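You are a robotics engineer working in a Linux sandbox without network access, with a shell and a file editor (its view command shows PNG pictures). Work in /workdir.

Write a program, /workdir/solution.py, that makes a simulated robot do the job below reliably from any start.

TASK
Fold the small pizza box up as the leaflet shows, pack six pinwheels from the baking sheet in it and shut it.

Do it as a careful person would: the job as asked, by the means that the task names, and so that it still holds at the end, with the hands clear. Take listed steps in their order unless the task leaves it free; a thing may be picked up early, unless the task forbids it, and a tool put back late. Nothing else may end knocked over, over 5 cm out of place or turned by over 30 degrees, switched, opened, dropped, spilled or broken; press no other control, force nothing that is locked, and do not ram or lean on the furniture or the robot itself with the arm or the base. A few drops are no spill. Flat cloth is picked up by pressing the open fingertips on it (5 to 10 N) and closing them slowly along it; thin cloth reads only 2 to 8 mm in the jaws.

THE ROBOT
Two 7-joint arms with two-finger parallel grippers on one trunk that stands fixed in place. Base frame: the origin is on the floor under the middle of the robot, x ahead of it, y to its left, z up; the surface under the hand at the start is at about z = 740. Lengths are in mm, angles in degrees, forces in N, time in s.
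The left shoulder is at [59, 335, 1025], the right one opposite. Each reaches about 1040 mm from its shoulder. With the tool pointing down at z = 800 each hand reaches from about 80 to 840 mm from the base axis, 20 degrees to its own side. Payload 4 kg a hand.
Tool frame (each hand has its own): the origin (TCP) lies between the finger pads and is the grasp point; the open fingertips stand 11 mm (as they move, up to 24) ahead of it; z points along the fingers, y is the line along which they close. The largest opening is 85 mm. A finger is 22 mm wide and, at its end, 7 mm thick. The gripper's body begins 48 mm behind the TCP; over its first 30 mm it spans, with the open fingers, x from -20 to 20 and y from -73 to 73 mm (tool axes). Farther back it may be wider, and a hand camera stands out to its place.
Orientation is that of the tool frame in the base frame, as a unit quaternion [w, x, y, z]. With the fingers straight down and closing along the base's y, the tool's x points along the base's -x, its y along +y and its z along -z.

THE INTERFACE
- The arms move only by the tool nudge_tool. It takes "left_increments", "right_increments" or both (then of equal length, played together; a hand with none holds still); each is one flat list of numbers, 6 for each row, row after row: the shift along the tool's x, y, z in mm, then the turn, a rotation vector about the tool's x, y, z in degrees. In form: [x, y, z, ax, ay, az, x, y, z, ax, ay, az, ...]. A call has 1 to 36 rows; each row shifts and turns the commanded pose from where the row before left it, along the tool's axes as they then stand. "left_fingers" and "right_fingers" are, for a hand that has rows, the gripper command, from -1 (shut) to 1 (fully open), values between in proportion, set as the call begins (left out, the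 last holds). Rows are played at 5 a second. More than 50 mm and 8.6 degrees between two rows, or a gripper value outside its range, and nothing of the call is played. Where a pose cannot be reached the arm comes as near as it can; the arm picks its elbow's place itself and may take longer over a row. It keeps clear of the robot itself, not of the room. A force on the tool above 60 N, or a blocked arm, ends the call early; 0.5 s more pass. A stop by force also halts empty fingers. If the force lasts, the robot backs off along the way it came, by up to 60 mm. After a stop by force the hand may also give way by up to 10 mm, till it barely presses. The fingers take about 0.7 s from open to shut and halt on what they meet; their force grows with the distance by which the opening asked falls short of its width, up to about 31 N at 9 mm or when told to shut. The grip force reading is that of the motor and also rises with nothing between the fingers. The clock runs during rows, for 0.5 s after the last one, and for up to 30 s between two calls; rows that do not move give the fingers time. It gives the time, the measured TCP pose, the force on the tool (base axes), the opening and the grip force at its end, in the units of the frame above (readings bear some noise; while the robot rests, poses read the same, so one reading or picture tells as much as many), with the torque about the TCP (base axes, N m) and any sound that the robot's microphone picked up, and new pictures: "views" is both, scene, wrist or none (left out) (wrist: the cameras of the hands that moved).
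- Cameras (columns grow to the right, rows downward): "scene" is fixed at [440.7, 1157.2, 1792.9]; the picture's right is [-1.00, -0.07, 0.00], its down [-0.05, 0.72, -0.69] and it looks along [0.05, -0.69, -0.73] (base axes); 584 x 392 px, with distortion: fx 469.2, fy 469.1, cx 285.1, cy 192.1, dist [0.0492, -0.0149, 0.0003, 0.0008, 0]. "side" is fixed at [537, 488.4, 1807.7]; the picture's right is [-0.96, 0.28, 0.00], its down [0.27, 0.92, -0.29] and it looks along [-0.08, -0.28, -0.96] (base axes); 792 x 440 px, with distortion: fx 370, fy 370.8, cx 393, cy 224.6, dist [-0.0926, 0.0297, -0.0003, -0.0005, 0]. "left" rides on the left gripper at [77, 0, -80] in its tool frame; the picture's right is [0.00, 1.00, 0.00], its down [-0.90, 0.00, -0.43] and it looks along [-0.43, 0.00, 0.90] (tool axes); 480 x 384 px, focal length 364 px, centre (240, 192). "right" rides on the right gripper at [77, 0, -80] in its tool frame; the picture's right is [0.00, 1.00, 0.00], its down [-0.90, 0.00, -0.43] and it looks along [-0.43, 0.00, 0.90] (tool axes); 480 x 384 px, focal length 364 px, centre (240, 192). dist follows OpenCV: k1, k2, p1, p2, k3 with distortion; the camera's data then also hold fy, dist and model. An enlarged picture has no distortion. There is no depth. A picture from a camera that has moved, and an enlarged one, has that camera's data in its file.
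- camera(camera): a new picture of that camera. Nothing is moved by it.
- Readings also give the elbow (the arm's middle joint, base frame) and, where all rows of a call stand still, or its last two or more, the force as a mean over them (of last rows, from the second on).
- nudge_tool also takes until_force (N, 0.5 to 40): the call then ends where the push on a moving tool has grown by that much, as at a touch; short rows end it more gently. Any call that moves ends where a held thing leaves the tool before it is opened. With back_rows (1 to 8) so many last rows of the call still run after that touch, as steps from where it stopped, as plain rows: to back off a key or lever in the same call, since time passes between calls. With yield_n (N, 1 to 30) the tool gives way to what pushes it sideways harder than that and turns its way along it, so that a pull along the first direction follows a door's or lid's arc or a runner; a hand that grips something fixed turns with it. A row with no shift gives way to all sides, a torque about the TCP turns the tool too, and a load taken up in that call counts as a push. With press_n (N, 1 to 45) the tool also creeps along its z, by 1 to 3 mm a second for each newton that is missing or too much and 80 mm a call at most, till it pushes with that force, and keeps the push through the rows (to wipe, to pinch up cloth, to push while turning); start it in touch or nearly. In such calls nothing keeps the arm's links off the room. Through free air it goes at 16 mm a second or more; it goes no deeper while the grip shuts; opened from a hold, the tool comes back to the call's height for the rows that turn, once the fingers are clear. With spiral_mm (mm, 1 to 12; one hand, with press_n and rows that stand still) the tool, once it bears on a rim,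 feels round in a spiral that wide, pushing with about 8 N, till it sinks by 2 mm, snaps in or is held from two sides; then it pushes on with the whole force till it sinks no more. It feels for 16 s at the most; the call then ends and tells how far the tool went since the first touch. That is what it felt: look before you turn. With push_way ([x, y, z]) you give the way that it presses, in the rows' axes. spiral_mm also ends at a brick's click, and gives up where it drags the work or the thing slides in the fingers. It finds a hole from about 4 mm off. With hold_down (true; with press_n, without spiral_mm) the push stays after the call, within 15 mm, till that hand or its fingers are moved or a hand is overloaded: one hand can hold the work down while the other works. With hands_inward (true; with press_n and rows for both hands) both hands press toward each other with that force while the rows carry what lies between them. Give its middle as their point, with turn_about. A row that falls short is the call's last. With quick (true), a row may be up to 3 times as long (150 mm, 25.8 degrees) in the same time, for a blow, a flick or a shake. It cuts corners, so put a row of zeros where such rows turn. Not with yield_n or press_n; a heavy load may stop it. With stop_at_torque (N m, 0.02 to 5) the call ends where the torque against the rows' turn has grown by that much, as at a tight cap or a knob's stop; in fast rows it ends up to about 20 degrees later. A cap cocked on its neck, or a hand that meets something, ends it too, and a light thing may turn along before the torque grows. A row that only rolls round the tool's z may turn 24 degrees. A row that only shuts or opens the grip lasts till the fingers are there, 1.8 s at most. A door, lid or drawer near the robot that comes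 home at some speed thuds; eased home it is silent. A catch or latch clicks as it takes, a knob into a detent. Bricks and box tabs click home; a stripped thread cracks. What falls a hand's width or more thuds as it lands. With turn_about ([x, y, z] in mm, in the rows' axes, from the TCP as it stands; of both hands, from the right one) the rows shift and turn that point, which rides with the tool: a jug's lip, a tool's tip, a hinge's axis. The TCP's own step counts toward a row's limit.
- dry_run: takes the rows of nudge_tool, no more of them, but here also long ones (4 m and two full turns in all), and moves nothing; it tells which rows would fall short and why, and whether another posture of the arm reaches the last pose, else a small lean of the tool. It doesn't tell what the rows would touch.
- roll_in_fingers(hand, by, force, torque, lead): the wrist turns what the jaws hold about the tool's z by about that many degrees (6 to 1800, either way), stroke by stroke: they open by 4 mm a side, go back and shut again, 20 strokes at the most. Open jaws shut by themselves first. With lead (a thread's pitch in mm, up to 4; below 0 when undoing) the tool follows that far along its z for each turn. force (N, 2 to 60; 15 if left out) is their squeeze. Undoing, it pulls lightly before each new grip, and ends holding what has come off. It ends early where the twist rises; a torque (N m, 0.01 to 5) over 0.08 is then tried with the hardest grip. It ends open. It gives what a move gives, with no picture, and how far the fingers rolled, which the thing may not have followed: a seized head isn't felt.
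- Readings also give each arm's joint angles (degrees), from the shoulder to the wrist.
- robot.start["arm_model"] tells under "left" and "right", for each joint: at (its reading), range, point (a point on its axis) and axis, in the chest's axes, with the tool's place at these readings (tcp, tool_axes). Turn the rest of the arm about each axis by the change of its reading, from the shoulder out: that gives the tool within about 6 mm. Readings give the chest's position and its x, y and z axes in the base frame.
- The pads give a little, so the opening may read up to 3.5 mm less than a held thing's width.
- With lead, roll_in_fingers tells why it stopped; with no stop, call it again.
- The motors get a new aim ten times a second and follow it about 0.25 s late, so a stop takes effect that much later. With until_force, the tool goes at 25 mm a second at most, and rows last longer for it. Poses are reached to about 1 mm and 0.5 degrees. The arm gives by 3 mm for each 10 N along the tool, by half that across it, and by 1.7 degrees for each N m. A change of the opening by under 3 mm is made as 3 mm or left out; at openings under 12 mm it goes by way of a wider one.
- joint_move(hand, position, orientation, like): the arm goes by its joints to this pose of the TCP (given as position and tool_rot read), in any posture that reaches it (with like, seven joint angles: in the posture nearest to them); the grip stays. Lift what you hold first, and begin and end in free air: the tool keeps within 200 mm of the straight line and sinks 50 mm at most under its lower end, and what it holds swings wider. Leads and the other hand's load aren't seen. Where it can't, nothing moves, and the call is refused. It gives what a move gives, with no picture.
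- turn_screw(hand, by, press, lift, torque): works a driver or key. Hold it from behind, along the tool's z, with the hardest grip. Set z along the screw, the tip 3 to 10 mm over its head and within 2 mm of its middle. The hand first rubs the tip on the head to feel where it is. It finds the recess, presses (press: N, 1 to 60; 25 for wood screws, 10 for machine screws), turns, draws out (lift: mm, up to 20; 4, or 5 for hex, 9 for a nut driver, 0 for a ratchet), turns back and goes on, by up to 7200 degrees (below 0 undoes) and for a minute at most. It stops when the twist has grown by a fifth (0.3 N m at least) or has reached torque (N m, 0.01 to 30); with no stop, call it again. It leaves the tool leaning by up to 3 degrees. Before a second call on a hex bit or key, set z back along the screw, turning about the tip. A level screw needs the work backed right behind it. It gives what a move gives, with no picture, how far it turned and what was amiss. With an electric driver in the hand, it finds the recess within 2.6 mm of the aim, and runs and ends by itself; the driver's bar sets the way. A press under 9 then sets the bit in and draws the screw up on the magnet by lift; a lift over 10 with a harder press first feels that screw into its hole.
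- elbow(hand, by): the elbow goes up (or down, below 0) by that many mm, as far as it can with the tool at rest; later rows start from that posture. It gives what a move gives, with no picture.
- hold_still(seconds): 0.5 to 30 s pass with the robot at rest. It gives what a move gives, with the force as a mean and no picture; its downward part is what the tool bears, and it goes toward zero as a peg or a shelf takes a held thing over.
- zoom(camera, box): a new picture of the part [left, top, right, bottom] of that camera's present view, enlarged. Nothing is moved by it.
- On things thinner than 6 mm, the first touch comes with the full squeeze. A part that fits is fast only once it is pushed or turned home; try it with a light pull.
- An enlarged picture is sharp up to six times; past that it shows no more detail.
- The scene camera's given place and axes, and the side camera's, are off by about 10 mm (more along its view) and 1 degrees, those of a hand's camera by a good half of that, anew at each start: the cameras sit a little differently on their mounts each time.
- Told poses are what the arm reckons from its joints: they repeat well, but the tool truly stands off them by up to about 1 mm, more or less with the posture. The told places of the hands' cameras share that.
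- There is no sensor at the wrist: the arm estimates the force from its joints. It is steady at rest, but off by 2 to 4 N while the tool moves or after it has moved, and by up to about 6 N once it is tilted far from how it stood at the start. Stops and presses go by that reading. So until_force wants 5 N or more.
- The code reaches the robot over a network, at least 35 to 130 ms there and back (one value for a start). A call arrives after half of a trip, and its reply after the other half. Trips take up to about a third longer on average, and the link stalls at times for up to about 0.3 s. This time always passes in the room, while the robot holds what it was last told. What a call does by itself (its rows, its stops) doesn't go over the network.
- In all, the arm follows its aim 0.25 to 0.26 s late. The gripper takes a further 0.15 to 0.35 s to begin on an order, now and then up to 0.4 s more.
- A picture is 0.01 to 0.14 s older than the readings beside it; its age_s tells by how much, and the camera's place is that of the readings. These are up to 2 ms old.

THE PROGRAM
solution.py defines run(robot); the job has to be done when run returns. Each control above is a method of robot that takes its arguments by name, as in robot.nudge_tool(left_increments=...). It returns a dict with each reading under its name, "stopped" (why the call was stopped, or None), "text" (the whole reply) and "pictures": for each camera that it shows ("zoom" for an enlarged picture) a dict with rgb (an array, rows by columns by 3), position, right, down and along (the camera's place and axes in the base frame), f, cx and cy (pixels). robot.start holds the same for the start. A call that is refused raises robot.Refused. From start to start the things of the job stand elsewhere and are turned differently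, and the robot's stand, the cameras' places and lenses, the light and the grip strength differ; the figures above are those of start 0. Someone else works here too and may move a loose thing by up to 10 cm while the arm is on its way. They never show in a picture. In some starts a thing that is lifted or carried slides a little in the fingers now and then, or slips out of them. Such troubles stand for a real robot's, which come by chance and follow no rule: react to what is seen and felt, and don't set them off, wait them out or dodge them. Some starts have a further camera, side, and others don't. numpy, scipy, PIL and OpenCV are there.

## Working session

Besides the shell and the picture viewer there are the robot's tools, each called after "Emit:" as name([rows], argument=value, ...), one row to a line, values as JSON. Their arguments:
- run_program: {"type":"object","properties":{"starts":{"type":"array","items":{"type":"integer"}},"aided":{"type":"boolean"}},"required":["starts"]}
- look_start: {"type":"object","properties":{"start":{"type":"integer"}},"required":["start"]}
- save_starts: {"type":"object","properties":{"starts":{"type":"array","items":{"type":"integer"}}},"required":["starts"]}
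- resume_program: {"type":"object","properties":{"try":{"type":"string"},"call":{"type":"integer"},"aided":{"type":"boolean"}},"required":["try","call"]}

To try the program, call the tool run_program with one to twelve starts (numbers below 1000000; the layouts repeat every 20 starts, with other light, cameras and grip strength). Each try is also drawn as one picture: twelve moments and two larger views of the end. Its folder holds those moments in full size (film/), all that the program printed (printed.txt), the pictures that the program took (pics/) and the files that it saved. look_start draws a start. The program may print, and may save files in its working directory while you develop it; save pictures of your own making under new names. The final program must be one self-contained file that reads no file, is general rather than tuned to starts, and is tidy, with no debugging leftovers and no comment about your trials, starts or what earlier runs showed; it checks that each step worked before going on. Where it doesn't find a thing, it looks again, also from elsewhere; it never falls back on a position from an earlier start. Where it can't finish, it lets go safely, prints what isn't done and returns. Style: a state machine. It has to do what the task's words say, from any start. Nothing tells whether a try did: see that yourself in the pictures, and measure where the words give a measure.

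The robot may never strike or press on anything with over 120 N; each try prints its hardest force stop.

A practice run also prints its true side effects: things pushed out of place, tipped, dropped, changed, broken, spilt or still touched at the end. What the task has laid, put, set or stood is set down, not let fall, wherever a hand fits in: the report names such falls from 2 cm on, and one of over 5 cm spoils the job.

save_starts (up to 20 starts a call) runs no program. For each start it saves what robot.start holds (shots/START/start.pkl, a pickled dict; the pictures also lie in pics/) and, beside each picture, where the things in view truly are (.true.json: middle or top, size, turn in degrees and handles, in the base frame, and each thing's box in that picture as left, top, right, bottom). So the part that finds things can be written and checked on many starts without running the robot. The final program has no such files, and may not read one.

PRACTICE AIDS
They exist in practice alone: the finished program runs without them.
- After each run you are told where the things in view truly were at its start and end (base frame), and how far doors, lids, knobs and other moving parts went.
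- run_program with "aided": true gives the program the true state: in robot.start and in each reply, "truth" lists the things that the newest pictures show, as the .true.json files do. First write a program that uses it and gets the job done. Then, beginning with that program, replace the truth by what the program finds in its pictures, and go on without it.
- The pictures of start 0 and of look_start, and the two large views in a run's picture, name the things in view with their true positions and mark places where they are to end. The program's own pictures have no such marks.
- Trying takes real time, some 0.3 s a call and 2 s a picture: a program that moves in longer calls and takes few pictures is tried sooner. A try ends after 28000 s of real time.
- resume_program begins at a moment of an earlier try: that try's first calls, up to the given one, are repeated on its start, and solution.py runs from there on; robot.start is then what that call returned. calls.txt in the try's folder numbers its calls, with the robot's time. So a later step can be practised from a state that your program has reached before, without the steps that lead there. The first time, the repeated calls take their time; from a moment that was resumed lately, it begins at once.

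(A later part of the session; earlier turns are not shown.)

```bash
cd /workdir; cat src/p2_hands.py src/p3_fold.py
```

```text
# ---------------------------------------------------------------- moving the hands

TCP, TIP = vec(0, 0, 0), vec(0, 0, 24)      # points of the tool: its origin, and the tip of the shut fingers
WIDE = 85.0
DOWN = np.diag([-1.0, 1.0, -1.0])


def orientation(attitude):
    return turned((-attitude[1], attitude[0], 0)) @ about_z(attitude[2]) @ DOWN


def attitude_of(rotation, near_roll):
    back = -rotation[:, 2]
    level = math.hypot(back[0], back[1])
    lean = back[:2] * math.degrees(math.atan2(level, back[2])) / max(level, 1e-9)
    rolled = turned((lean[1], -lean[0], 0)) @ rotation @ DOWN
    return vec(*lean, near_roll + wrapped(math.degrees(math.atan2(rolled[1, 0], rolled[0, 0])) - near_roll))


def pose_along(point, forward, camera_side, near_roll):
    """The pose whose fingers point `forward`, with the camera toward `camera_side`."""
    z = unit(forward)
    x = unit(camera_side - z * (camera_side @ z))
    return vec(*point, *attitude_of(np.column_stack([x, np.cross(z, x), z]), near_roll))


def shifted(pose, du=0.0, dv=0.0, dz=0.0):
    return vec(*pose) + vec(du, dv, dz, 0, 0, 0)


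def tip_depth(gap):
    """How far the fingertips stand ahead of the TCP: they swing on an arc as they open."""
    return 24 - 0.935 * (56.9 - math.sqrt(57.15 ** 2 - (gap / 2 - 4.9) ** 2))


def pad_edge(gap, roll, toward):
    """The inner edge of the fingertip that stands on this side, as a point of the tool."""
    return vec(0, gap / 2 * np.sign((about_z(roll) @ V)[:2] @ toward), tip_depth(gap))


class Hands:
    """Moves both arms by poses given in `frame`, and keeps track of where they were sent."""

    def __init__(self, robot):
        self.robot, self.reply, self.frame = robot, robot.start, Frame()
        self.aim, self.holding, self.clicks = {}, set(), 0
        for hand in (LEFT, RIGHT):
            self.sync(hand, 0.0)

    def call(self, control, **arguments):
        try:
            reply = getattr(self.robot, control)(**arguments)
        except self.robot.Refused as refusal:
            raise Trouble(f"the robot refused a call ({refusal})") from None
        self.clicks += str(reply.get("heard")).count("click")
        self.reply = {**self.reply, **reply}
        return reply

    # readings

    def tool(self, hand):
        w, x, y, z = self.reply[hand + "_tool_rot"]
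        return vec(*self.reply[hand + "_position"]), Rotation.from_quat([x, y, z, w]).as_matrix()

    def measured(self, hand, point=TIP):
        position, rotation = self.tool(hand)
        return self.frame.local(position + rotation @ point)

    def force(self, hand):
        return vec(*self.reply[hand + "_force"]) @ about_z(self.frame.yaw)

    def gap(self, hand):
        return self.reply[hand + "_finger_gap"]

    def pose(self, hand, point=TIP):
        """The pose to which the hand was last sent."""
        position, attitude = self.aim[hand]
        return vec(*self.frame.local(position + orientation(attitude) @ point),
                   *(vec(*attitude[:2], 0) @ about_z(self.frame.yaw))[:2], attitude[2] - self.frame.yaw)

    def sync(self, hand, near_roll=None):
        """Take the measured pose as the commanded one, as after a stop or a press."""
        position, rotation = self.tool(hand)
        self.aim[hand] = position, attitude_of(rotation, self.aim[hand][1][2] if near_roll is None else near_roll)

    def balls(self):
        """Balls that cover both arms."""
        balls = []
        for hand, sy in ((LEFT, 1), (RIGHT, -1)):
            position, rotation = self.tool(hand)
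            half, depth = self.gap(hand) / 2, tip_depth(self.gap(hand))
            parts = [((0, 0, -z), 48) for z in range(75, 311, 30)]
            for s in (-1, 1):
                parts += [((0, s * (half + 4), depth - 6), 14), ((0, s * (half + 7), depth - 22), 16),
                          ((0, s * (half + 14), depth - 42), 22), ((0, s * (30 + half / 3), -50), 28)]
            balls += [(position + rotation @ vec(*at), radius) for at, radius in parts]
            balls.append((position + rotation @ vec(77, 0, -100), 32))
            wrist, elbow = position - 310 * rotation[:, 2], vec(*self.reply[hand + "_elbow"])
            for a, b in ((wrist, elbow), (elbow, vec(59, sy * 335, 1025))):
                balls += [(a + (b - a) * k / 8, 68) for k in range(9)]
        return balls

    # moves

    def rows(self, start, poses, point, step, turn):
        """Aims, each within a row of the last, that carry the tool's point straight through the poses."""
        at, attitude = start[0] + orientation(start[1]) @ point, start[1]
        aims = []
        for pose in poses:
            goal = self.frame.world(pose[:3])
            final = about_z(self.frame.yaw) @ vec(*pose[3:5], 0) + vec(0, 0, pose[5] + self.frame.yaw)
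            swing = 1.03 * np.linalg.norm(final - attitude)
            way = np.linalg.norm(goal - at) + math.radians(swing) * np.linalg.norm(point) / 2
            count = max(1, math.ceil(max(way / step, swing / turn)))
            for k in range(1, count + 1):
                between = attitude + (final - attitude) * k / count
                aims.append((at + (goal - at) * k / count - orientation(between) @ point, between))
            at, attitude = goal, final
        return aims

    def play(self, paths, gaps=None, contact=False, **options):
        """Play the aims of one or both hands.  Without `contact` they must be reached."""
        paths = {hand: list(path) for hand, path in paths.items()}
        options.update({hand + "_fingers": gap / 42.5 - 1 for hand, gap in (gaps or {}).items()})
        while any(paths.values()):
            count = min(36, max(map(len, paths.values())))
            for hand, path in paths.items():
                options[hand + "_increments"] = self.increments(hand, path, count)
            stopped = self.call("nudge_tool", **options)["stopped"]
            if stopped:
                paths = self.after_stop(paths, stopped, options)
            else:
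                paths = {hand: path[count:] for hand, path in paths.items()}
        for hand in paths:
            if not contact and np.linalg.norm(self.aim[hand][0] - self.tool(hand)[0]) > 15:
                raise Trouble(f"the {hand} hand did not get where it was sent")

    def increments(self, hand, path, count):
        numbers = []
        for k in range(count):
            position, rotation = self.aim[hand][0], orientation(self.aim[hand][1])
            self.aim[hand] = path[min(k, len(path) - 1)] if path else self.aim[hand]
            numbers += list((self.aim[hand][0] - position) @ rotation)
            numbers += list(Rotation.from_matrix(rotation.T @ orientation(self.aim[hand][1])).as_rotvec(degrees=True))
        return [float(number) for number in numbers]

    def after_stop(self, paths, why, options):
        """What is left to play after a call was stopped."""
        for hand in paths:
            self.sync(hand)
        if "held thing left" in why:
            row = int(re.search(r"row (\d+)", why).group(1))
            left = {}
            for hand, path in paths.items():
                rest = path[min(row, len(path) - 1):] or [self.aim[hand]]
                left[hand] = [tuple(a + (b - a) * k / 3 for a, b in zip(self.aim[hand], rest[0]))
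                              for k in (1, 2)] + rest
            return left
        if "until_force" not in options or "passed its limit" in why:
            raise Trouble(why)
        return {hand: [] for hand in paths}

    def move(self, hand, *poses, point=TIP, step=40, turn=8, gap=None, **options):
        self.play({hand: self.rows(self.aim[hand], poses, point, step, turn)},
                  None if gap is None else {hand: gap}, **options)

    def move_both(self, *pairs, step=10, turn=5):
        """Move the TCPs of both hands in step through (left, right) poses."""
        paths, ends = {LEFT: [], RIGHT: []}, dict(self.aim)
        for pair in pairs:
            parts = {hand: self.rows(ends[hand], [pose], TCP, step, turn) for hand, pose in zip(paths, pair)}
            count = max(map(len, parts.values()))
            for hand, part in parts.items():
                paths[hand] += [tuple(a + (b - a) * k / count for a, b in zip(ends[hand], part[-1]))
                                for k in range(1, count + 1)]
                ends[hand] = part[-1]
        self.play(paths)

    def stay(self, hand, rows, **options):
        self.play({hand: [self.aim[hand]] * rows}, contact=True, **options)

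    def grip(self, hand, gap, rows=4):
        self.stay(hand, rows, gaps={hand: gap})

    def release(self, hand, gap):
        self.grip(hand, gap)
        self.sync(hand)

    def wait(self, seconds):
        self.call("hold_still", seconds=seconds)

    def way(self, hand, direction):
        """A direction of the frame in the tool's axes."""
        return [float(x) for x in about_z(self.frame.yaw) @ vec(*direction) @ orientation(self.aim[hand][1])]

    def touch(self, hand, point=TIP, depth=15):
        """Go down till the point touches; gives its height there."""
        position, attitude = self.aim[hand]
        self.move(hand, shifted(self.pose(hand, point), dz=-depth), point=point, step=1.5, until_force=6)
        if not self.reply["stopped"]:
            raise Trouble(f"the {hand} hand felt nothing under it")
        self.aim[hand] = vec(*position[:2], self.aim[hand][0][2]), attitude
        return self.pose(hand, point)[2]

    def hold_down(self, hand, pose, force):
        """Press the shut fingers on the card at this pose and leave them there."""
        self.move(hand, shifted(pose, dz=130), gap=0)
        self.move(hand, shifted(pose, dz=10), step=20)
        self.touch(hand, depth=22)
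        self.holding.add(hand)
        self.stay(hand, 10, press_n=force, hold_down=True, push_way=self.way(hand, -UP))

    def lift(self, hand, height):
        """Rise straight up, out of any press, till the fingertips are at least this high."""
        if hand in self.holding:
            self.holding.discard(hand)
            self.move(hand, shifted(self.pose(hand), dz=60), step=15, contact=True)
            self.sync(hand)
        pose = self.pose(hand)
        if pose[2] < height:
            self.move(hand, shifted(pose, dz=height - pose[2]), step=30)


# ---------------------------------------------------------------- folding strokes

def scoop(hands, hand, edge, outward, roll, push, rise, gap=60, clear=8):
    """Lift a flat edge off the table: press a pad against it and draw it up by friction.

    The other hand must hold the blank down.  Tells whether the edge came along.
    """
    edge, outward = vec(*edge), vec(*outward)
    point = pad_edge(gap, roll, outward)

    def at(distance, z):
        return vec(*(edge + distance * outward), z, *(5 * outward), roll)

    def resistance():
        return hands.force(hand)[:2] @ outward

    def beyond():
        return (hands.measured(hand, point)[:2] - edge) @ outward

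    hands.move(hand, at(clear, 110), point=point, gap=gap)
    hands.move(hand, at(clear, 7), point=point, step=20)
    table = hands.touch(hand, point)
    hands.move(hand, at(2, table - 1.5), point=point, step=2, contact=True)
    for force in (9, push):
        hands.stay(hand, 6, press_n=force, push_way=hands.way(hand, (*(-0.97 * outward), -0.25)))
    caught = beyond() > -12 and resistance() > push - 6
    if caught:
        hands.move(hand, shifted(hands.pose(hand, point), dz=rise + 3), point=point, step=1.2, contact=True,
                   press_n=push, push_way=hands.way(hand, (*-outward, 0)))
    back = max(8 - beyond(), 0) * outward + 0.35 * resistance() * outward
    hands.move(hand, shifted(hands.pose(hand, point), *back, 0 if caught else 10), point=point, step=8, contact=True)
    hands.sync(hand)
    return caught


def overfold(hands, hand, hinge, outward, length, roll, angle, lean, dwell, first=12):
    """Slip a fingertip under a raised edge and fold its panel to `angle`, so that the crease takes a set."""
    hinge, outward, lean, gap = vec(*hinge), vec(*outward), vec(*lean), 60
    point = pad_edge(gap, roll, outward)

    def at(distance, z, leaning=0.0):
        return vec(*(hinge + distance * outward), z, *(5 * outward + leaning * lean), roll)

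    def bearing(a):
        leaning = np.clip((a - 70) / 50, 0, 1)
        if a < 80:
            return at(length * cos(a) + HALF_CARD * sin(a) - 5 * (80 - a) / 70,
                      max(2, HALF_CARD + length * sin(a) - 12), leaning)
        return at((length - 12) * cos(a) + HALF_CARD * sin(a),
                  (length - 12) * sin(a) + HALF_CARD * (1 - cos(a)), leaning)

    if hands.pose(hand)[2] > 100:
        hands.move(hand, at(length + 8, 110), point=point, gap=gap)
    hands.move(hand, at(length + 8, 15), point=point, step=20, gap=gap)
    hands.move(hand, at(length + 8, 2), *map(bearing, [*range(first, angle, 7), angle]),
               point=point, step=8, contact=True)
    hands.wait(dwell)
    hands.move(hand, *map(bearing, range(angle - 12, int(0.55 * angle) - 12, -12)), point=point, step=12)
    clear = shifted(hands.pose(hand, point), *(4 * outward))
    hands.move(hand, clear, shifted(clear, dz=70), point=point)


def fold_ear(hands, hand, su, sv, attitude, side_angle, angle, dwell):
    """Circle the hinge of a standing side's ear with the shut fingers."""
    hinge = vec(su * (SIDE_HINGE + 28 * cos(side_angle) / sin(side_angle)), sv * EAR_HINGE)

    def at(a, off=0, z=16):
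        along, outward = vec(-su * sin(a), sv * cos(a)), vec(su * cos(a), sv * sin(a))
        wide, thick = abs(outward @ about_z(attitude[2])[:2, :2])
        half = max(11 * wide + 6.5 * thick, 6.5 * wide + 13 * thick)
        return vec(*(hinge + 40 * along + (HALF_CARD + half + off) * outward), z, *attitude)

    hands.move(hand, at(0, 8, 110), gap=0)
    hands.move(hand, at(0, 8), step=25)
    hands.move(hand, *map(at, [*range(0, angle, 10), angle]), step=9)
    hands.wait(dwell)
    hands.move(hand, *map(at, range(angle - 15, 70, -15)), at(75, 3), at(75, 3, 100), step=16)


def straighten_side(hands, su):
    """Push a side past upright again: folding its ear draws it outward."""
    def at(distance, z):
        return vec(su * (SIDE_HINGE + distance), -70, z, 0, -5, -90)

    hands.move(RIGHT, at(28, 100), at(28, 38), at(12, 38), step=10)
    hands.wait(1)
    hands.move(RIGHT, at(28, 38), at(28, 100), step=15)


def front_finger(gap):
    return pad_edge(gap, 0, vec(0, -1))


def at_front(v, z, lean):
    return vec(0, v, z, 0, lean, 0)


def raise_front_wall(hands):
    """Slip one finger under the front wall and stand it up; the other finger ends over the inner wall."""
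    point, poses = front_finger(76), []
    for a in range(10, 90, 6):
        lean = min(45, 10 + 0.7 * max(0, a - 20))
        corner = vec(0, FRONT_HINGE, HALF_CARD) + 50 * heading(180 - a) + HALF_CARD * heading(270 - a)
        _, v, z = corner - 13 * heading(180 - max(a, 90 - lean)) + 4 * max(0, 1 - a / 60) * V
        poses.append(at_front(v, max(3, z), -lean))
    hands.move(RIGHT, at_front(-162, 20, -10), point=point, step=15, gap=76)
    hands.move(RIGHT, at_front(-160, 3, -10), *poses, at_front(-103, 37, -45), point=point, step=8)


def roll_inner_wall(hands):
    """Astride the front wall, roll the inner wall over the ears and down to the floor."""
    for gap in (62, 49, 36):
        hands.grip(RIGHT, gap, 3)
        hands.move(RIGHT, at_front(-103, 37, -45), point=front_finger(gap), step=4)
    hands.move(RIGHT, *[at_front(-103.5, z, lean) for z, lean in ((36, -37), (35, -29), (31, -21), (27, -11), (25, 0))],
               point=front_finger(36), step=3, turn=3)
    hands.grip(RIGHT, 27, 3)
    hands.move(RIGHT, at_front(-103.5, 23, 0), at_front(-109, 23, 12), point=front_finger(27), turn=2)
    hands.grip(RIGHT, 0)
    for lean in (12, 8, 4, 0, -4):
        hands.move(RIGHT, at_front(-103.5 - 0.46 * max(lean, 0), 23, lean), point=front_finger(hands.gap(RIGHT)),
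                   turn=1.5, contact=True)
        if lean < 12 and hands.gap(RIGHT) < 11:
            return
    raise Trouble("the inner wall did not go down")


def seat_tabs(hands):
    """Pinch the double wall and rock the hand, so that the inner pad draws the tabs into their slots."""
    point = front_finger(9.2)
    hands.release(RIGHT, 16)
    hands.move(RIGHT, at_front(-103.5, 19, 0), point=point, turn=3)
    hands.grip(RIGHT, 0, 5)
    hands.move(RIGHT, *[at_front(-103.5 - 0.3 * lean, 17, lean) for lean in (5, 10, 15)],
               point=point, turn=1.5, contact=True)
    hands.move(RIGHT, at_front(-103.5, 19, 0), point=point, turn=2, contact=True)


PINCH_Z = 23.0


def pinch_front(hands, hand, roll):
    """Take the locked front wall between the pads."""
    pose = vec(0, DOUBLE_WALL, PINCH_Z, 0, 0, roll)
    hands.move(hand, shifted(pose, dz=75), gap=36)
    hands.move(hand, pose, step=15)
    hands.grip(hand, 0, 5)
    if not 6 < hands.gap(hand) < 13:
        raise Trouble("the front wall is not between the fingers")


def tip_tray(hands, slide):
    """Holding the front wall, stand the tray on its back edge: this folds the back wall, with the lid lying flat."""
    most = 88

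    def at(tilt, moved):
        hinge = vec(0, BACK_HINGE - moved, HALF_CARD - 0.08 * min(tilt, 10))
        point = hinge - (BACK_HINGE - DOUBLE_WALL) * heading(-tilt) + (PINCH_Z - HALF_CARD) * heading(90 - tilt)
        return vec(*point, 0, tilt, 180)

    hands.move(LEFT, *[at(tilt, slide * tilt / most) for tilt in range(2, most + 1, 2)], step=10)
    hands.wait(4)
    hands.move(LEFT, *[at(tilt, slide) for tilt in range(most - 4, -1, -4)], step=16)


def lid_axes(wall, lid=0.0):
    """The lid's hinge, the way along the lid and the way out of its inner face."""
    return vec(0, BACK_HINGE, HALF_CARD) + WALL_HEIGHT * heading(wall), heading(wall + lid), heading(wall + lid + 90)


def twist_in_fork(hands, at, angle, dwell):
    """Turn the nearly shut fingers, a panel between them, along at(a), and let it spring back."""
    hands.grip(LEFT, 6, 5)
    hands.move(LEFT, *[at(a, a / angle) for a in range(12, angle + 1, 6)], turn=6)
    hands.wait(dwell)
    rest = int(0.55 * angle)
    hands.move(LEFT, *[at(a, (a - rest) / (angle - rest)) for a in range(angle - 8, rest, -8)])
    hands.release(LEFT, 22)
    return rest


def fold_wing(hands, su, slope):
    """Fold a wing of the open lid, which rests at this slope."""
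    roll = 180 if su == FAR else 0

    def at(a, lifted, along=150, out=27):
        hinge, length, face = lid_axes(slope + 11 * min(1, 3 * lifted))
        wing, tilt = su * cos(a) * U + sin(a) * face, 0.375 * a
        point = hinge + su * WING_HINGE * U + along * length + out * wing
        return pose_along(point, -cos(tilt) * length - sin(tilt) * wing, wing, roll - su * a)

    start = at(0, 0, 250)
    hands.move(LEFT, vec(*start[:2], 300, 0, 30, roll), start, gap=70)
    hands.move(LEFT, at(0, 0, 155), step=20)
    end = at(twist_in_fork(hands, at, 126, 5), 0, 210, 67)
    hands.move(LEFT, end, vec(*end[:2], 300, 0, 30, end[5]))


def fold_flap(hands, slope):
    """Fold the flap of the open lid, which rests at this slope."""
    def at(a, lowered, out=11):
        hinge, length, face = lid_axes(slope - 5 * min(1, 1.3 * lowered))
        flap = cos(a) * length + sin(a) * face
        return pose_along(hinge + LID_LENGTH * length + out * flap, -flap, U, 180)

    start = at(10, 0, 80)
    hands.move(LEFT, vec(*start[:2], 300, 0, 30, 180), start, gap=70)
    hands.move(LEFT, at(10, 0, 16), step=20)
    hands.move(LEFT, at(twist_in_fork(hands, at, 120, 5), 0, 110))


# ---------------------------------------------------------------- poses for shutting

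def astride_corner(su, raised, lean, along, out=0.0, behind=0.0, gap=60):
    """One finger behind the lid, which is raised by this angle, and the other outside its wing."""
    hinge, length, face = lid_axes(min(raised, 90), max(raised - 90, 0))
    attitude = vec(*lean, 235 if su == FAR else -55)
    rotation = orientation(attitude)
    sy = np.sign(su * rotation[0, 1])
    inner, outer = ([rotation @ vec(x, side * gap / 2, tip_depth(gap)) for x in (-11, 11)] for side in (-sy, sy))
    inner, outer = max(inner, key=lambda p: p @ face), min(outer, key=lambda p: su * p[0])
    point = hinge + along * length - (HALF_CARD + behind) * face - inner
    depth = (point + outer - hinge) @ face + behind
    point[0] = su * (WING_HINGE + HALF_CARD - depth * sin(7) + out) - outer[0]
    return vec(*point, *attitude)


def astride_flap(lid, flap, out=0.0, above=0.0, gap=36):
    """One finger on the lid and the other in front of its flap."""
    hinge, length, face = lid_axes(90, lid)
    attitude = vec(0, -15, 0)
    inner, outer = (orientation(attitude) @ vec(0, side * gap / 2, tip_depth(gap)) for side in (1, -1))
    front = sin(flap) * length - cos(flap) * face
    v, z = np.linalg.solve([face[1:], front[1:]], [(hinge - inner) @ face - HALF_CARD - above,
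                                                   (hinge + LID_LENGTH * length - outer) @ front + HALF_CARD + out])
    return vec(0, v, z, *attitude)


def on_lid(lid, u, along, attitude):
    """The shut fingers resting on the lid."""
    hinge, length, face = lid_axes(90, lid)
    rotation = orientation(attitude)
    corner = max(rotation @ vec(x, y, 0) @ face for x in (-11, 11) for y in (-6.5, 6.5))
    return vec(*(hinge + u * U + along * length - (HALF_CARD + corner) * face - rotation @ TIP), *attitude)
```

```bash
cd /workdir; cat src/p4_job.py dev/build.py dev/wrap.py dev/vis.py dev/last.sh
```

```text
# ---------------------------------------------------------------- the job

SIDES = (FAR, NEAR)
LID_PANELS = ["back wall", "lid", "flap", wing_name(NEAR), wing_name(FAR)]
FRONT_PANELS = ["front wall", "wall top", "inner wall"]
LOCKED = {"front wall": 89.5, "wall top": 79.5, "inner wall": 100.0,
          **{side_name(su): 88.8 for su in SIDES}, **{ear_name(su, -1): 89.6 for su in SIDES}}


class Job:
    """A state machine.  Each state does a step, checks it and names the next state.

    A state that raises Trouble is entered again after the hands have let go;
    it measures what is done already and does only the rest.
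    """

    TRIES = 4

    def __init__(self, robot):
        self.hands = Hands(robot)
        self.errors = {LEFT: np.zeros(7), RIGHT: np.zeros(7)}
        self.box = Box(Frame(430, 200))
        self.room = None

    def run(self, state="find_blank"):
        failures = 0
        while state != "done":
            try:
                state, failures = getattr(self, state)(), 0
            except Trouble as trouble:
                failures += 1
                print(f"{state}: {trouble}")
                self.let_go()
                if failures == self.TRIES:
                    print(f"Not done: {state.replace('_', ' ')} and the steps after it.")
                    return
        print("The box is folded, packed with six pinwheels and shut.")

    def let_go(self):
        """Open both hands a little and take them up, as far as that goes."""
        for hand in (LEFT, RIGHT):
            try:
                if hand not in self.hands.holding:
                    self.hands.release(hand, min(WIDE, self.hands.gap(hand) + 20))
                self.hands.lift(hand, 280)
            except Trouble as trouble:
                print(f"letting go: {trouble}")

    def park(self, hand):
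        """Take a hand out of the other's way."""
        self.hands.lift(hand, 130)
        roll = self.hands.pose(hand)[5]
        self.hands.move(hand, vec(0, 300, 330, 5, 10, roll) if hand == LEFT else vec(-20, -330, 260, 0, -10, roll))

    # looking

    def believe(self, box):
        self.box, self.hands.frame = box, box.frame

    def picture(self, hand):
        self.hands.stay(hand, 1)
        shot = self.hands.call("camera", camera=hand)["pictures"][hand]
        return View(shot, self.errors[hand], self.hands.balls())

    def picture_from(self, hand, pose):
        self.hands.lift(hand, 130)
        self.hands.move(hand, pose, gap=WIDE)
        return self.picture(hand)

    def sight(self, views, unsure):
        """Fit the box to the pictures; `unsure` gives, for some lists of panels, the first one's likely angles."""
        best = None
        for lost in (False, True):
            box = search(views[-1], self.box, 135, 36) if lost else self.box
            loose = {name: 2.0 for name, angle in box.angles.items() if angle}
            box = fit(views, box, loose, reaches=(12, 8, 5)).box
            for names, (low, high) in unsure:
                box = box.having({names[0]: scan_angle(views, box, names, np.arange(low, high + 1, 2.0))})
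                loose[names[0]] = 5.0
            seen = fit(views, box, loose, reaches=(8, 5, 3, 3, 2))
            if best is None or seen.share > best.share:
                best = seen
            if best.good and best.share > 0.75:
                break
        return best

    def look(self, hand, pose, *unsure):
        """Find the box again, and the angles of the panels in `unsure`; looks from elsewhere if need be."""
        views = []
        for du, dv, dz in ((0, 0, 0), (-40, -30, 30), (30, 20, 50)):
            views.append(self.picture_from(hand, shifted(pose, du, dv, dz)))
            seen = self.sight(views[-2:], unsure)
            if seen.good and all(max(seen.panel_shares.get(name, 0) for name in names) > 0.4 for names, _ in unsure):
                self.believe(seen.box)
                return
        raise Trouble("the box could not be made out")

    def calibrate(self, hand, poses):
        """Picture the flat blank from several sides, and fit its place together with the camera's errors."""
        views = [self.picture_from(hand, pose) for pose in poses]
        self.errors[hand][:] = 0
        seen = fit(views, self.box, cameras=[self.errors[hand]], reaches=(20, 14, 10, 8, 5, 3, 3, 2))
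        if min(fit([view], seen.box, reaches=(2,)).share for view in views) < 0.7:
            self.errors[hand][:] = 0
            raise Trouble(f"the {hand} camera's pictures of the blank disagree")
        self.believe(seen.box)
        return views

    # states

    def find_blank(self):
        self.hands.frame = Frame()
        self.hands.move(RIGHT, vec(450, -330, 300, 0, 0, 0))
        for x, y in ((430, 270), (430, 80), (430, 460), (560, 270), (330, 270)):
            view = self.picture_from(LEFT, vec(x, y, 420, 12, 0, 0))
            seen = fit([view], search(view, Box(Frame(x, y - 70)), 220, 60), reaches=(14, 10, 8, 6))
            if seen.share > 0.45 and seen.spread < 1:
                break
        else:
            raise Trouble("no blank in sight")
        self.believe(seen.box)
        views = [view, *self.calibrate(LEFT, [vec(0, -80, 300, 5, 0, 30), vec(30, 230, 270, 0, 0, 180),
                                              vec(30, 40, 350, 0, 0, 270), vec(20, -60, 230, 0, 0, 180)])]
        self.room = room_on_table(views, self.box)
        return "place_blank"

    def place_blank(self):
        """Slide the blank to where both arms reach all of it."""
        hands, goal = self.hands, best_place(self.room, self.box.frame.z)
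        over = vec(10, 60, 300, 0, 0, 180)
        for _ in range(4):
            self.look(LEFT, over)
            if place_cost(self.room, self.box.frame) < place_cost(self.room, goal) + 1:
                self.calibrate(RIGHT, [vec(-10, -90, 270, 0, -15, -20), vec(-10, -60, 220, 0, -20, -110),
                                       vec(20, -100, 250, 0, -12, -190)]) if self.park(LEFT) is None else None
                return "fold_sides"
            point, spot = vec(0, 0, tip_depth(WIDE)), vec(0, 70, 3, 0, 0, 180)
            hands.move(LEFT, shifted(spot, dz=60), shifted(spot, dz=10), point=point, step=25)
            spot[2] = hands.touch(LEFT, point, 22)
            hands.frame = goal
            hands.holding.add(LEFT)
            hands.move(LEFT, spot, point=point, step=4, turn=1.2, contact=True, press_n=8)
            hands.lift(LEFT, 130)
            self.believe(Box(goal))
        raise Trouble("the blank would not slide")

    def hold_floor(self, hand):
        if hand not in self.hands.holding:
            self.hands.lift(hand, 130)
            pose = vec(30, 20, 3, 10, 30, 270) if hand == LEFT else vec(-40, -40, 3, -10, -30, -20)
            self.hands.hold_down(hand, pose, 40)

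    def fold_sides(self):
        for su in SIDES:
            hand, holder, roll = (LEFT, RIGHT, 270) if su == FAR else (RIGHT, LEFT, -90)
            name, outward, v = side_name(su), (su, 0), -10 if su == FAR else 0
            over = vec(40, 60, 260, 0, 5, roll) if su == FAR else vec(-50, -70, 260, 0, -15, roll)
            unsure = [name, ear_name(su, -1), ear_name(su, 1)], (0, 100)
            self.park(hand)
            self.hold_floor(holder)
            for _ in range(6):
                self.look(hand, over, unsure)
                if self.box.angle(name) > 80:
                    break
                if self.box.angle(name) < 6:
                    scoop(self.hands, hand, (su * (SIDE_HINGE + SIDE_HEIGHT), v), outward, roll, 16, 28)
                    self.box = self.box.having({name: 10})
                else:
                    overfold(self.hands, hand, (su * SIDE_HINGE, v), outward, SIDE_HEIGHT, roll, 152,
                             (8 * su, 15 * su), 10)
                    self.box = self.box.having({name: 83})
            else:
                raise Trouble(f"the {name} does not stand")
        return "fold_front_ears"

    def fold_front_ears(self):
        over = vec(-20, -110, 250, 0, -12, -90)
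        self.park(RIGHT) if LEFT not in self.hands.holding else None
        self.hold_floor(LEFT)
        for su in (NEAR, FAR):
            name = ear_name(su, -1)
            for angle in (138, 144, 150, None):
                self.look(RIGHT, over, ([name], (-6, 110)))
                if self.box.angle(name) > 72:
                    break
                if angle is None:
                    raise Trouble(f"the {name} does not stay in")
                fold_ear(self.hands, RIGHT, su, -1, (0, -5, -90), self.box.angle(side_name(su)), angle, 7)
                straighten_side(self.hands, su)
                self.box = self.box.having({name: 80})
        return "fold_front_wall"

    def fold_front_wall(self):
        hands, over = self.hands, vec(0, -150, 230, 0, -10, 0)
        self.hold_floor(LEFT)
        for _ in range(8):
            self.look(RIGHT, over, (FRONT_PANELS[1:], (0, 80)), (FRONT_PANELS, (0, 70)))
            wall, top = self.box.angle("front wall"), self.box.angle("wall top")
            if wall > 8:
                break
            if top < 4:
                scoop(hands, RIGHT, (12, INNER_EDGE), (0, -1), 0, 15, 36)
                self.box = self.box.having({"wall top": 9})
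            elif top < 45:
                overfold(hands, RIGHT, (12, TOP_HINGE), (0, -1), TOP_HINGE - INNER_EDGE, 0, 116, (0, -8), 7, first=8)
                self.box = self.box.having({"wall top": 57, "inner wall": 3})
            else:
                scoop(hands, RIGHT, (12, -152.5), (0, -1), 0, 15, 32, gap=76, clear=34)
                self.box = self.box.having({"front wall": 18})
        else:
            raise Trouble("the front wall does not come off the table")
        hands.move(RIGHT, at_front(-162, 110, -10), point=front_finger(76), gap=76)
        raise_front_wall(hands)
        hands.clicks = 0
        roll_inner_wall(hands)
        for _ in range(3):
            if hands.clicks < 2:
                seat_tabs(hands)
        hands.release(RIGHT, 30)
        if hands.clicks < 2:
            raise Trouble("the tabs did not click home")
        self.box = self.box.having(LOCKED)
        self.look(RIGHT, vec(0, -90, 230, 0, -10, 0))
        return "fold_back_ears"

    def fold_back_ears(self):
        over = vec(10, 120, 250, 5, 5, 270)
        self.hands.lift(LEFT, 130)
        self.look(LEFT, over)
        pinch_front(self.hands, RIGHT, 0)
        for su in SIDES:
            name = ear_name(su, 1)
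            for angle in (150, 154, 158, None):
                self.look(LEFT, over, ([name], (-6, 110)))
                if self.box.angle(name) > 80:
                    break
                if angle is None:
                    raise Trouble(f"the {name} does not stay in")
                fold_ear(self.hands, LEFT, su, 1, (10 if su == NEAR else 0, 8, 270), 88.8, angle, 5)
                self.box = self.box.having({name: 87})
        self.hands.release(RIGHT, 36)
        return "fold_back_wall"

    def fold_back_wall(self):
        hands = self.hands
        self.park(RIGHT)
        self.look(LEFT, vec(10, 0, 260, 0, 0, 180), (LID_PANELS, (0, 60)))
        slide = float(np.clip(self.box.frame.y - 125, 20, 95))
        pinch_front(hands, LEFT, 180)
        tip_tray(hands, slide)
        hands.release(LEFT, 36)
        x, y, _ = self.box.frame.world(-slide * V)
        self.believe(Box(replace(self.box.frame, x=x, y=y), {**self.box.angles, "back wall": 29}))
        hands.lift(LEFT, 300)
        self.look(LEFT, vec(20, 130, 350, 0, 0, 180), (LID_PANELS, (0, 60)))
        if self.box.angle("back wall") < 15:
            raise Trouble("the back wall lies flat again")
        return "fold_lid_edges"

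    def fold_lid_edges(self):
        over = vec(20, 210, 380, 0, 0, 180)
        self.hands.move(RIGHT, vec(0, DOUBLE_WALL, 150, 0, 0, 0))
        pinch_front(self.hands, RIGHT, 0)
        for name, su in ((wing_name(FAR), FAR), (wing_name(NEAR), NEAR), ("flap", 0)):
            for tried in range(3):
                self.look(LEFT, over, ([name], (-6, 100)))
                if self.box.angle(name) > 55:
                    break
                if tried == 2:
                    raise Trouble(f"the {name} does not stay folded")
                slope = self.box.angle("back wall") + self.box.angle("lid")
                if su:
                    fold_wing(self.hands, su, slope)
                else:
                    fold_flap(self.hands, slope)
                self.box = self.box.having({name: 68})
        self.hands.release(RIGHT, 36)
        self.hands.lift(RIGHT, 130)
        return "done"


def run(robot):
    Job(robot).run()
#!/usr/bin/env python3
# build.py [final] [stop=STATE] [peek=a,b] [resume=RUN:CALL]
import sys,glob,base64,zlib
a=dict((x.split('=')+[''])[:2] for x in sys.argv[1:])
s=''.join(open(f).read() for f in sorted(glob.glob('/workdir/src/p*.py'),key=lambda f:f.replace('_',' ')))
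if 'final' not in a:
    R,base=None,0
    if 'resume' in a:
        r,base=a['resume'].split(':'); d=glob.glob(f'/workdir/runs/{int(r):03d}_*')[0]
        R=base64.b64encode(zlib.compress(open(f'{d}/state_{base}.pkl','rb').read())).decode(); print(d,base)
    s+='\nSTOP=%r; PEEK=%r; BASE=%s; RESUME=%r\n'%(a.get('stop'),[x for x in a.get('peek','').split(',') if x],base,R)+open('/workdir/dev/wrap.py').read()
open('/workdir/solution.py','w').write(s); compile(s,'s','exec')


# ======================= DEV WRAPPER =======================
import builtins, json as _json, pickle as _pickle, time as _time, traceback as _tb
_LOG=open('log.txt','w')
def print(*a): builtins.print(*a,file=_LOG); _LOG.flush()
_SH={'left side':'near side','right side':'far side','left front ear':'near front ear','right front ear':'far front ear','left back ear':'near back ear','right back ear':'far back ear','left lid wing':'near wing','right lid wing':'far wing','lid flap':'flap'}
def _ab(n): return ''.join(w[0] for w in n.split()).upper() if ' ' in n else n[:3].upper()
class Spy:
    def __init__(s,r): s._r=r; s.start=r.start; s.n=BASE; s.Refused=r.Refused; s.T={}; s.P=[]; s.trace=open('trace.txt','w'); s.t=0
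    def __getattr__(s,k):
        f=getattr(s._r,k)
        def g(**kw):
            if PEEK and k=='nudge_tool' and s.peek: kw['views']='scene'
            x=f(**kw); s.n+=1; s.t=x.get('time_s',s.t)
            t=x.get('truth')
            if t is not None:
                t=t['things'] if isinstance(t,dict) else t
                s.T={_SH.get(n,n):y for y in t for n in[y['name'].replace('small pizza box ','')]}; s.P=[y for y in t if y['name']=='pinwheel']
            if x.get('heard'): print('  heard',s.n,x['heard'])
            if x.get('stopped') and 'as much as' not in x['stopped']: print('  stop',s.n,x['stopped'][:110])
            hs=[h for h in(LEFT,RIGHT) if h+'_increments' in kw]
            line='%d %s t%.0f '%(s.n,k[:5],s.t)
            for h in hs:
                H=JOB.hands; old=H.reply; H.reply={**old,**x}
                line+='%s tip %.1f %.1f %.1f'%(h[0],*H.measured(h))+' F %.0f %.0f %.0f'%tuple(H.force(h))+' g%.1f f%.0f e%.0f '%(H.gap(h),x[h+'_finger_force'],np.linalg.norm(H.aim[h][0]-H.tool(h)[0])); H.reply=old
            tx=[l for l in x['text'].split('\n') if not l.startswith(('left_','right_','chest','time_s','left joints','right joints','stops so')) and 'as much as was asked' not in l] if k!='camera' else ''
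            builtins.print(line,s.tr() if t is not None else '',str(tx)[:200] if tx else '',file=s.trace); s.trace.flush()
            return x
        return g
    peek=False
    def tr(s):
        b=s.T.get('small pizza box')
        return ('box %d,%d,%d y%d t%d '%(*b['centre'],b['yaw'],b['tilt']) if b else '')+' '.join('%s=%.0f'%(_ab(n),y['now']) for n,y in s.T.items() if 'now' in y and abs(y['now'])>1.6)
_VIEWS=[]
def _dump():
    with open('views.pkl','wb') as f: _pickle.dump(_VIEWS,f)
_pic=Job.picture
def _picture(self,hand):
    v=_pic(self,hand); S=self.hands.robot
    v.id=len(_VIEWS); _VIEWS.append(dict(n=S.n,hand=hand,shot={**self.hands.reply['pictures'][hand],'rgb':cv2.imencode('.png',self.hands.reply['pictures'][hand]['rgb'])[1]},balls=self.hands.balls(),error=self.errors[hand].copy(),box=(vars(self.box.frame).copy(),dict(self.box.angles)),T=S.T,P=S.P)); return v
Job.picture=_picture
def _cmp(self,box,names):
    S=self.hands.robot; b=S.T.get('small pizza box'); f=box.frame
    t='%.1f %.1f %.1f'%(f.x,f.y,f.yaw)+(' d(%.0f %.0f %.0f)'%(f.x-b['centre'][0],f.y-b['centre'][1],f.yaw-b['yaw']) if b else '')
    for n in BLANK:
        tr=S.T.get(n,{}).get('now')
        if n in names or (tr is not None and abs(tr-box.angle(n))>4): t+=' %s=%.0f/%s'%(_ab(n),box.angle(n),'?' if tr is None else '%.0f'%tr)
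    return t
_sight=Job.sight
def _s(self,views,unsure,**k):
    r=_sight(self,views,unsure,**k); _VIEWS[views[-1].id]['unsure']=unsure
    print(' v%d c%d %s %.2f %.2f'%(views[-1].id,self.hands.robot.n,_VIEWS[views[-1].id]['hand'][0],r.share,r.spread),_cmp(self,r.box,[n[0] for n,_ in unsure])); return r
Job.sight=_s
_cal=Job.calibrate
def _c(self,hand,poses):
    r=_cal(self,hand,poses); print(' cal',hand,self.errors[hand].round(2),_cmp(self,self.box,[])); return r
Job.calibrate=_c
def _state(name):
    f=getattr(Job,name)
    def g(self):
        S=self.hands.robot; print('==',name,'call',S.n,'t%.0f real%.0f'%(S.t,_time.time()-_T0)); _dump()
        st={k:v for k,v in vars(self).items() if k not in('hands','box')}
        with open('state_%d.pkl'%S.n,'wb') as o: _pickle.dump(dict(state=name,job=st,box=(vars(self.box.frame),self.box.angles),aim=self.hands.aim,holding=self.hands.holding),o)
        if name==STOP: return 'done'
        S.peek=name in PEEK
        return f(self)
    setattr(Job,name,g)
for _n in('find_blank','place_blank','calibrate_right','fold_sides','fold_front_ears','fold_front_wall','fold_back_ears','fold_back_wall','fold_lid_edges','pack','shut_wings','shut_flap','check'):
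    if hasattr(Job,_n): _state(_n)
_T0=_time.time()
def run(robot):
    global JOB
    JOB=Job(Spy(robot)); st='find_blank'
    if RESUME:
        import base64,zlib
        d=_pickle.loads(zlib.decompress(base64.b64decode(RESUME))); st=d['state']; vars(JOB).update(d['job']); JOB.believe(Box(Frame(**d['box'][0]),d['box'][1])); JOB.hands.aim=d['aim']; JOB.hands.holding=d['holding']
    try: JOB.run(st)
    except Exception: print(_tb.format_exc()[-700:])
    finally: _dump(); print('end call',JOB.hands.robot.n,'t%.0f real%.0f'%(JOB.hands.robot.t,_time.time()-_T0))
import json,glob,sys,time
from PIL import Image
for _p in ('p0_head','p1_vision'): exec(open(f'/workdir/src/{_p}.py').read())
def loadpic(f):
    c=json.load(open(f[:-4]+'.json')); c['rgb']=np.array(Image.open(f).convert('RGB')); return c
def draw(view,box,sc=2,reach=3):
    im=cv2.resize(view.rgb*(0.75+0.25*view.clear[...,None]),None,fx=sc,fy=sc,interpolation=cv2.INTER_CUBIC).clip(0,255).astype(np.uint8)
    e,n,px,found=trace(view,box,reach); p=view.project(e.point); ok=found&(abs(((p-px)*n).sum(1)+view.error[6])<1.5)
    for q,o in zip(p,ok): cv2.circle(im,(int(q[0]*sc*8-4),int(q[1]*sc*8-4)),10,(0,0,255) if o else (255,0,0),-1,cv2.LINE_AA,3)
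    return im
def mont(ims,cols,out='/tmp/a.png'):
    h=max(i.shape[0] for i in ims); w=max(i.shape[1] for i in ims); W=np.zeros((h*((len(ims)+cols-1)//cols),w*cols,3),np.uint8)
    for k,i in enumerate(ims): W[k//cols*h:k//cols*h+i.shape[0],k%cols*w:k%cols*w+i.shape[1]]=i
    Image.fromarray(W).save(out)
#!/bin/bash
# last.sh [cols scale] : log and zoom montage of the newest run
d=$(ls -d /workdir/runs/* | tail -1); echo $d; cat $d/log.txt; rm -f /tmp/a.png
if [ -n "$1" ]; then /workdir/dev/m.py /tmp/a.png $1 $2 $d/pics/*zoom.png; fi
```

```bash
cd /workdir; cat runs/048_start10/log.txt; cut -c1-200 runs/048_start10/trace.txt | head -60; ls runs/048_start10 runs/048_start10/pics | head -60
```

```text
== find_blank call 0 t0 real0
 cal left [-2.1   3.27  7.83  0.75  0.07  0.3   0.04] 487.5 182.1 28.3 d(1 -1 0)
== place_blank call 16 t23 real20
 v5 c19 l 0.91 0.38 486.2 184.9 28.3 d(-1 2 0)
 v6 c27 l 0.96 0.30 477.1 185.5 26.8 d(0 2 -0)
 v7 c35 l 0.97 0.29 472.7 186.4 26.0 d(-0 2 0)
 v8 c43 l 0.97 0.29 471.0 186.1 25.8 d(-0 2 -0)
place_blank: the blank would not slide
== place_blank call 51 t93 real96
 v9 c54 l 0.97 0.30 471.1 186.1 25.8 d(0 2 -0)
 v10 c62 l 0.97 0.30 470.0 186.2 25.7 d(0 2 -0)
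 v11 c70 l 0.97 0.30 469.7 186.4 25.6 d(-0 2 -0)
 v12 c78 l 0.97 0.30 469.5 186.5 25.6 d(0 3 -0)
place_blank: the blank would not slide
== place_blank call 86 t160 real168
 v13 c89 l 0.97 0.30 469.1 186.6 25.5 d(0 3 0)
 v14 c97 l 0.97 0.29 468.2 186.5 25.3 d(0 3 0)
 v15 c105 l 0.97 0.30 467.1 186.4 25.2 d(0 2 0)
 v16 c113 l 0.97 0.30 467.1 186.9 25.2 d(0 3 0)
place_blank: the blank would not slide
== place_blank call 121 t227 real241
 v17 c124 l 0.97 0.30 466.2 186.7 25.0 d(0 3 0)
 v18 c132 l 0.97 0.30 466.1 186.7 25.0 d(0 3 0)
 v19 c140 l 0.97 0.30 466.1 186.5 24.9 d(0 3 -0)
 v20 c148 l 0.97 0.30 465.3 186.6 24.8 d(0 3 -0)
place_blank: the blank would not slide
Not done: place blank and the steps after it.
end call 156 t293 real314
1 nudge t1 r tip 449.5 -329.4 300.0 F 2 2 -3 g85.2 f0 e1  box 487,183,741 y28 t0  
2 nudge t4 l tip 429.4 269.9 419.4 F 0 0 2 g85.2 f0 e1  box 487,183,741 y28 t0  
3 nudge t4 l tip 429.5 269.9 419.3 F 0 0 1 g85.2 f0 e1  box 487,183,741 y28 t0  
4 camer t4  box 487,183,741 y28 t0  
5 nudge t9 l tip 0.4 -79.7 300.2 F 1 -0 1 g85.2 f0 e1  box 487,183,741 y28 t0  
6 nudge t10 l tip 0.4 -79.8 300.0 F 1 -0 1 g85.2 f0 e0  box 487,183,741 y28 t0  
7 camer t10  box 487,183,741 y28 t0  
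8 nudge t14 l tip 29.3 231.2 269.7 F -1 1 -0 g85.2 f0 e2  box 487,183,741 y28 t0  
9 nudge t15 l tip 29.6 230.9 269.3 F -1 1 0 g85.2 f0 e1  box 487,183,741 y28 t0  
10 camer t15  box 487,183,741 y28 t0  
11 nudge t18 l tip 30.5 40.6 350.2 F 1 2 1 g85.2 f0 e1  box 487,183,741 y28 t0  
12 nudge t19 l tip 29.5 41.0 350.1 F 2 2 0 g85.2 f0 e1  box 487,183,741 y28 t0  
13 camer t19  box 487,183,741 y28 t0  
14 nudge t22 l tip 19.9 -59.1 230.1 F -1 1 0 g85.2 f0 e1  box 487,183,741 y28 t0  
15 nudge t23 l tip 20.4 -59.1 229.9 F 0 1 0 g85.2 f0 e1  box 487,183,741 y28 t0  
16 camer t23  box 487,183,741 y28 t0  
17 nudge t26 l tip 9.4 59.7 299.8 F 1 1 0 g85.2 f0 e1  box 487,183,741 y28 t0  
18 nudge t27 l tip 9.4 59.8 299.7 F 1 1 0 g85.2 f0 e1  box 487,183,741 y28 t0  
19 camer t27  box 487,183,741 y28 t0  
20 nudge t30 l tip -0.3 69.8 0.4 F -0 1 1 g85.2 f0 e0  box 487,183,741 y28 t0  
21 nudge t33 l tip 0.1 69.8 -10.1 F -0 0 3 g85.2 f0 e12  box 487,183,741 y28 t0  
22 nudge t38 l tip 3.7 68.3 -10.5 F 3 -0 8 g85.9 f2 e4  box 478,183,741 y27 t0  
23 nudge t39 l tip -0.5 70.1 44.8 F -1 0 -0 g85.2 f0 e5  box 477,183,742 y27 t0  
24 nudge t41 l tip -0.3 69.5 130.8 F -0 -0 1 g85.2 f0 e1  box 477,183,742 y27 t0  
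25 nudge t42 l tip 8.8 58.8 300.2 F -1 1 0 g85.2 f0 e2  box 477,183,742 y27 t0  
26 nudge t43 l tip 9.0 58.9 299.7 F -1 1 0 g85.2 f0 e2  box 477,183,742 y27 t0  
27 camer t43  box 477,183,742 y27 t0  
28 nudge t47 l tip -0.3 69.9 -0.1 F 1 2 0 g85.2 f0 e1  box 477,183,742 y27 t0  
29 nudge t50 l tip 0.4 69.6 -9.9 F -0 2 2 g85.2 f0 e12  box 477,183,741 y27 t0  
30 nudge t54 l tip 3.4 68.9 -10.4 F 1 -1 7 g85.6 f1 e3  box 473,184,741 y26 t0  
31 nudge t56 l tip 0.6 69.9 46.2 F -2 1 1 g85.2 f0 e4  box 473,184,742 y26 t0  
32 nudge t57 l tip -0.1 69.7 129.4 F 1 -0 0 g85.2 f0 e1  box 473,184,742 y26 t0  
33 nudge t58 l tip 8.8 59.9 300.1 F 1 2 1 g85.2 f0 e1  box 473,184,742 y26 t0  
34 nudge t59 l tip 9.8 60.3 299.7 F 1 2 1 g85.2 f0 e0  box 473,184,742 y26 t0  
35 camer t59  box 473,184,742 y26 t0  
36 nudge t63 l tip -0.2 70.2 -0.4 F 0 1 1 g85.2 f0 e0  box 473,184,742 y26 t0  
37 nudge t66 l tip -0.3 70.2 -10.0 F -1 1 2 g85.2 f0 e12  box 473,184,741 y26 t0  
38 nudge t70 l tip 2.0 69.4 -10.2 F 2 -1 7 g85.6 f1 e2  box 471,184,741 y26 t0  
39 nudge t71 l tip 0.5 70.0 46.9 F 1 1 -0 g85.2 f0 e3  box 471,184,742 y26 t0  
40 nudge t73 l tip -0.3 70.3 129.4 F 0 0 -1 g85.2 f0 e1  box 471,184,742 y26 t0  
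41 nudge t74 l tip 10.5 60.3 299.3 F 0 1 1 g85.2 f0 e1  box 471,184,742 y26 t0  
42 nudge t75 l tip 10.2 60.4 299.7 F 1 1 1 g85.2 f0 e1  box 471,184,742 y26 t0  
43 camer t75  box 471,184,742 y26 t0  
44 nudge t79 l tip -0.6 71.1 -0.7 F 0 -0 0 g85.2 f0 e1  box 471,184,742 y26 t0  
45 nudge t81 l tip -0.5 70.4 -9.8 F -1 2 1 g85.2 f0 e12  box 471,184,741 y26 t0  
46 nudge t86 l tip 1.5 69.7 -10.2 F 2 -0 8 g85.6 f0 e2  box 471,184,741 y26 t0  
47 nudge t87 l tip -0.3 70.1 46.9 F 0 0 0 g85.2 f0 e3  box 471,184,742 y26 t0  
48 nudge t88 l tip -0.5 71.0 129.4 F -0 1 0 g85.2 f0 e1  box 471,184,742 y26 t0  
49 nudge t90 l tip -0.6 70.9 129.4 F -0 1 -0 g85.2 f0 e1  box 471,184,742 y26 t0  
50 nudge t91 l tip -0.4 71.5 280.1 F 0 2 0 g85.2 f0 e1  box 471,184,742 y26 t0  
51 nudge t93 r tip -11.9 -509.6 300.1 F 2 1 -1 g85.2 f0 e1  box 471,184,742 y26 t0  
52 nudge t94 l tip 10.3 60.1 299.9 F -0 0 -1 g85.2 f0 e0  box 471,184,742 y26 t0  
53 nudge t95 l tip 10.1 60.3 299.9 F -0 0 -1 g85.2 f0 e0  box 471,184,742 y26 t0  
54 camer t95  box 471,184,742 y26 t0  
55 nudge t98 l tip 0.2 69.4 -0.7 F 1 1 1 g85.2 f0 e1  box 471,184,742 y26 t0  
56 nudge t101 l tip 0.2 69.1 -10.0 F 0 0 1 g85.2 f0 e12  box 471,184,741 y26 t0  
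57 nudge t106 l tip 2.6 68.3 -10.4 F 1 1 7 g85.9 f2 e3  box 470,184,741 y26 t0  
58 nudge t107 l tip 0.9 69.4 46.5 F -1 1 1 g85.2 f0 e4  box 470,184,742 y26 t0  
59 nudge t108 l tip 0.5 69.8 130.0 F 0 -0 1 g85.2 f0 e1  box 470,184,742 y26 t0  
60 nudge t110 l tip 8.8 61.0 299.7 F 0 1 1 g85.2 f0 e2  box 470,184,742 y26 t0  
runs/048_start10:
calls.txt
film
film.png
log.txt
pics
printed.txt
solution.py
state_0.pkl
state_121.pkl
state_16.pkl
state_51.pkl
state_86.pkl
trace.txt
views.pkl

runs/048_start10/pics:
000_left.json
000_left.png
000_right.json
000_right.png
000_scene.json
000_scene.png
000_side.json
000_side.png
004_left.json
004_left.png
008_left.json
008_left.png
012_left.json
012_left.png
015_left.json
015_left.png
019_left.json
019_left.png
023_left.json
023_left.png
033_left.json
033_left.png
043_left.json
043_left.png
053_left.json
053_left.png
067_left.json
067_left.png
077_left.json
077_left.png
087_left.json
087_left.png
097_left.json
097_left.png
110_left.json
110_left.png
120_left.json
120_left.png
129_left.json
129_left.png
138_left.json
138_left.png
151_left.json
```

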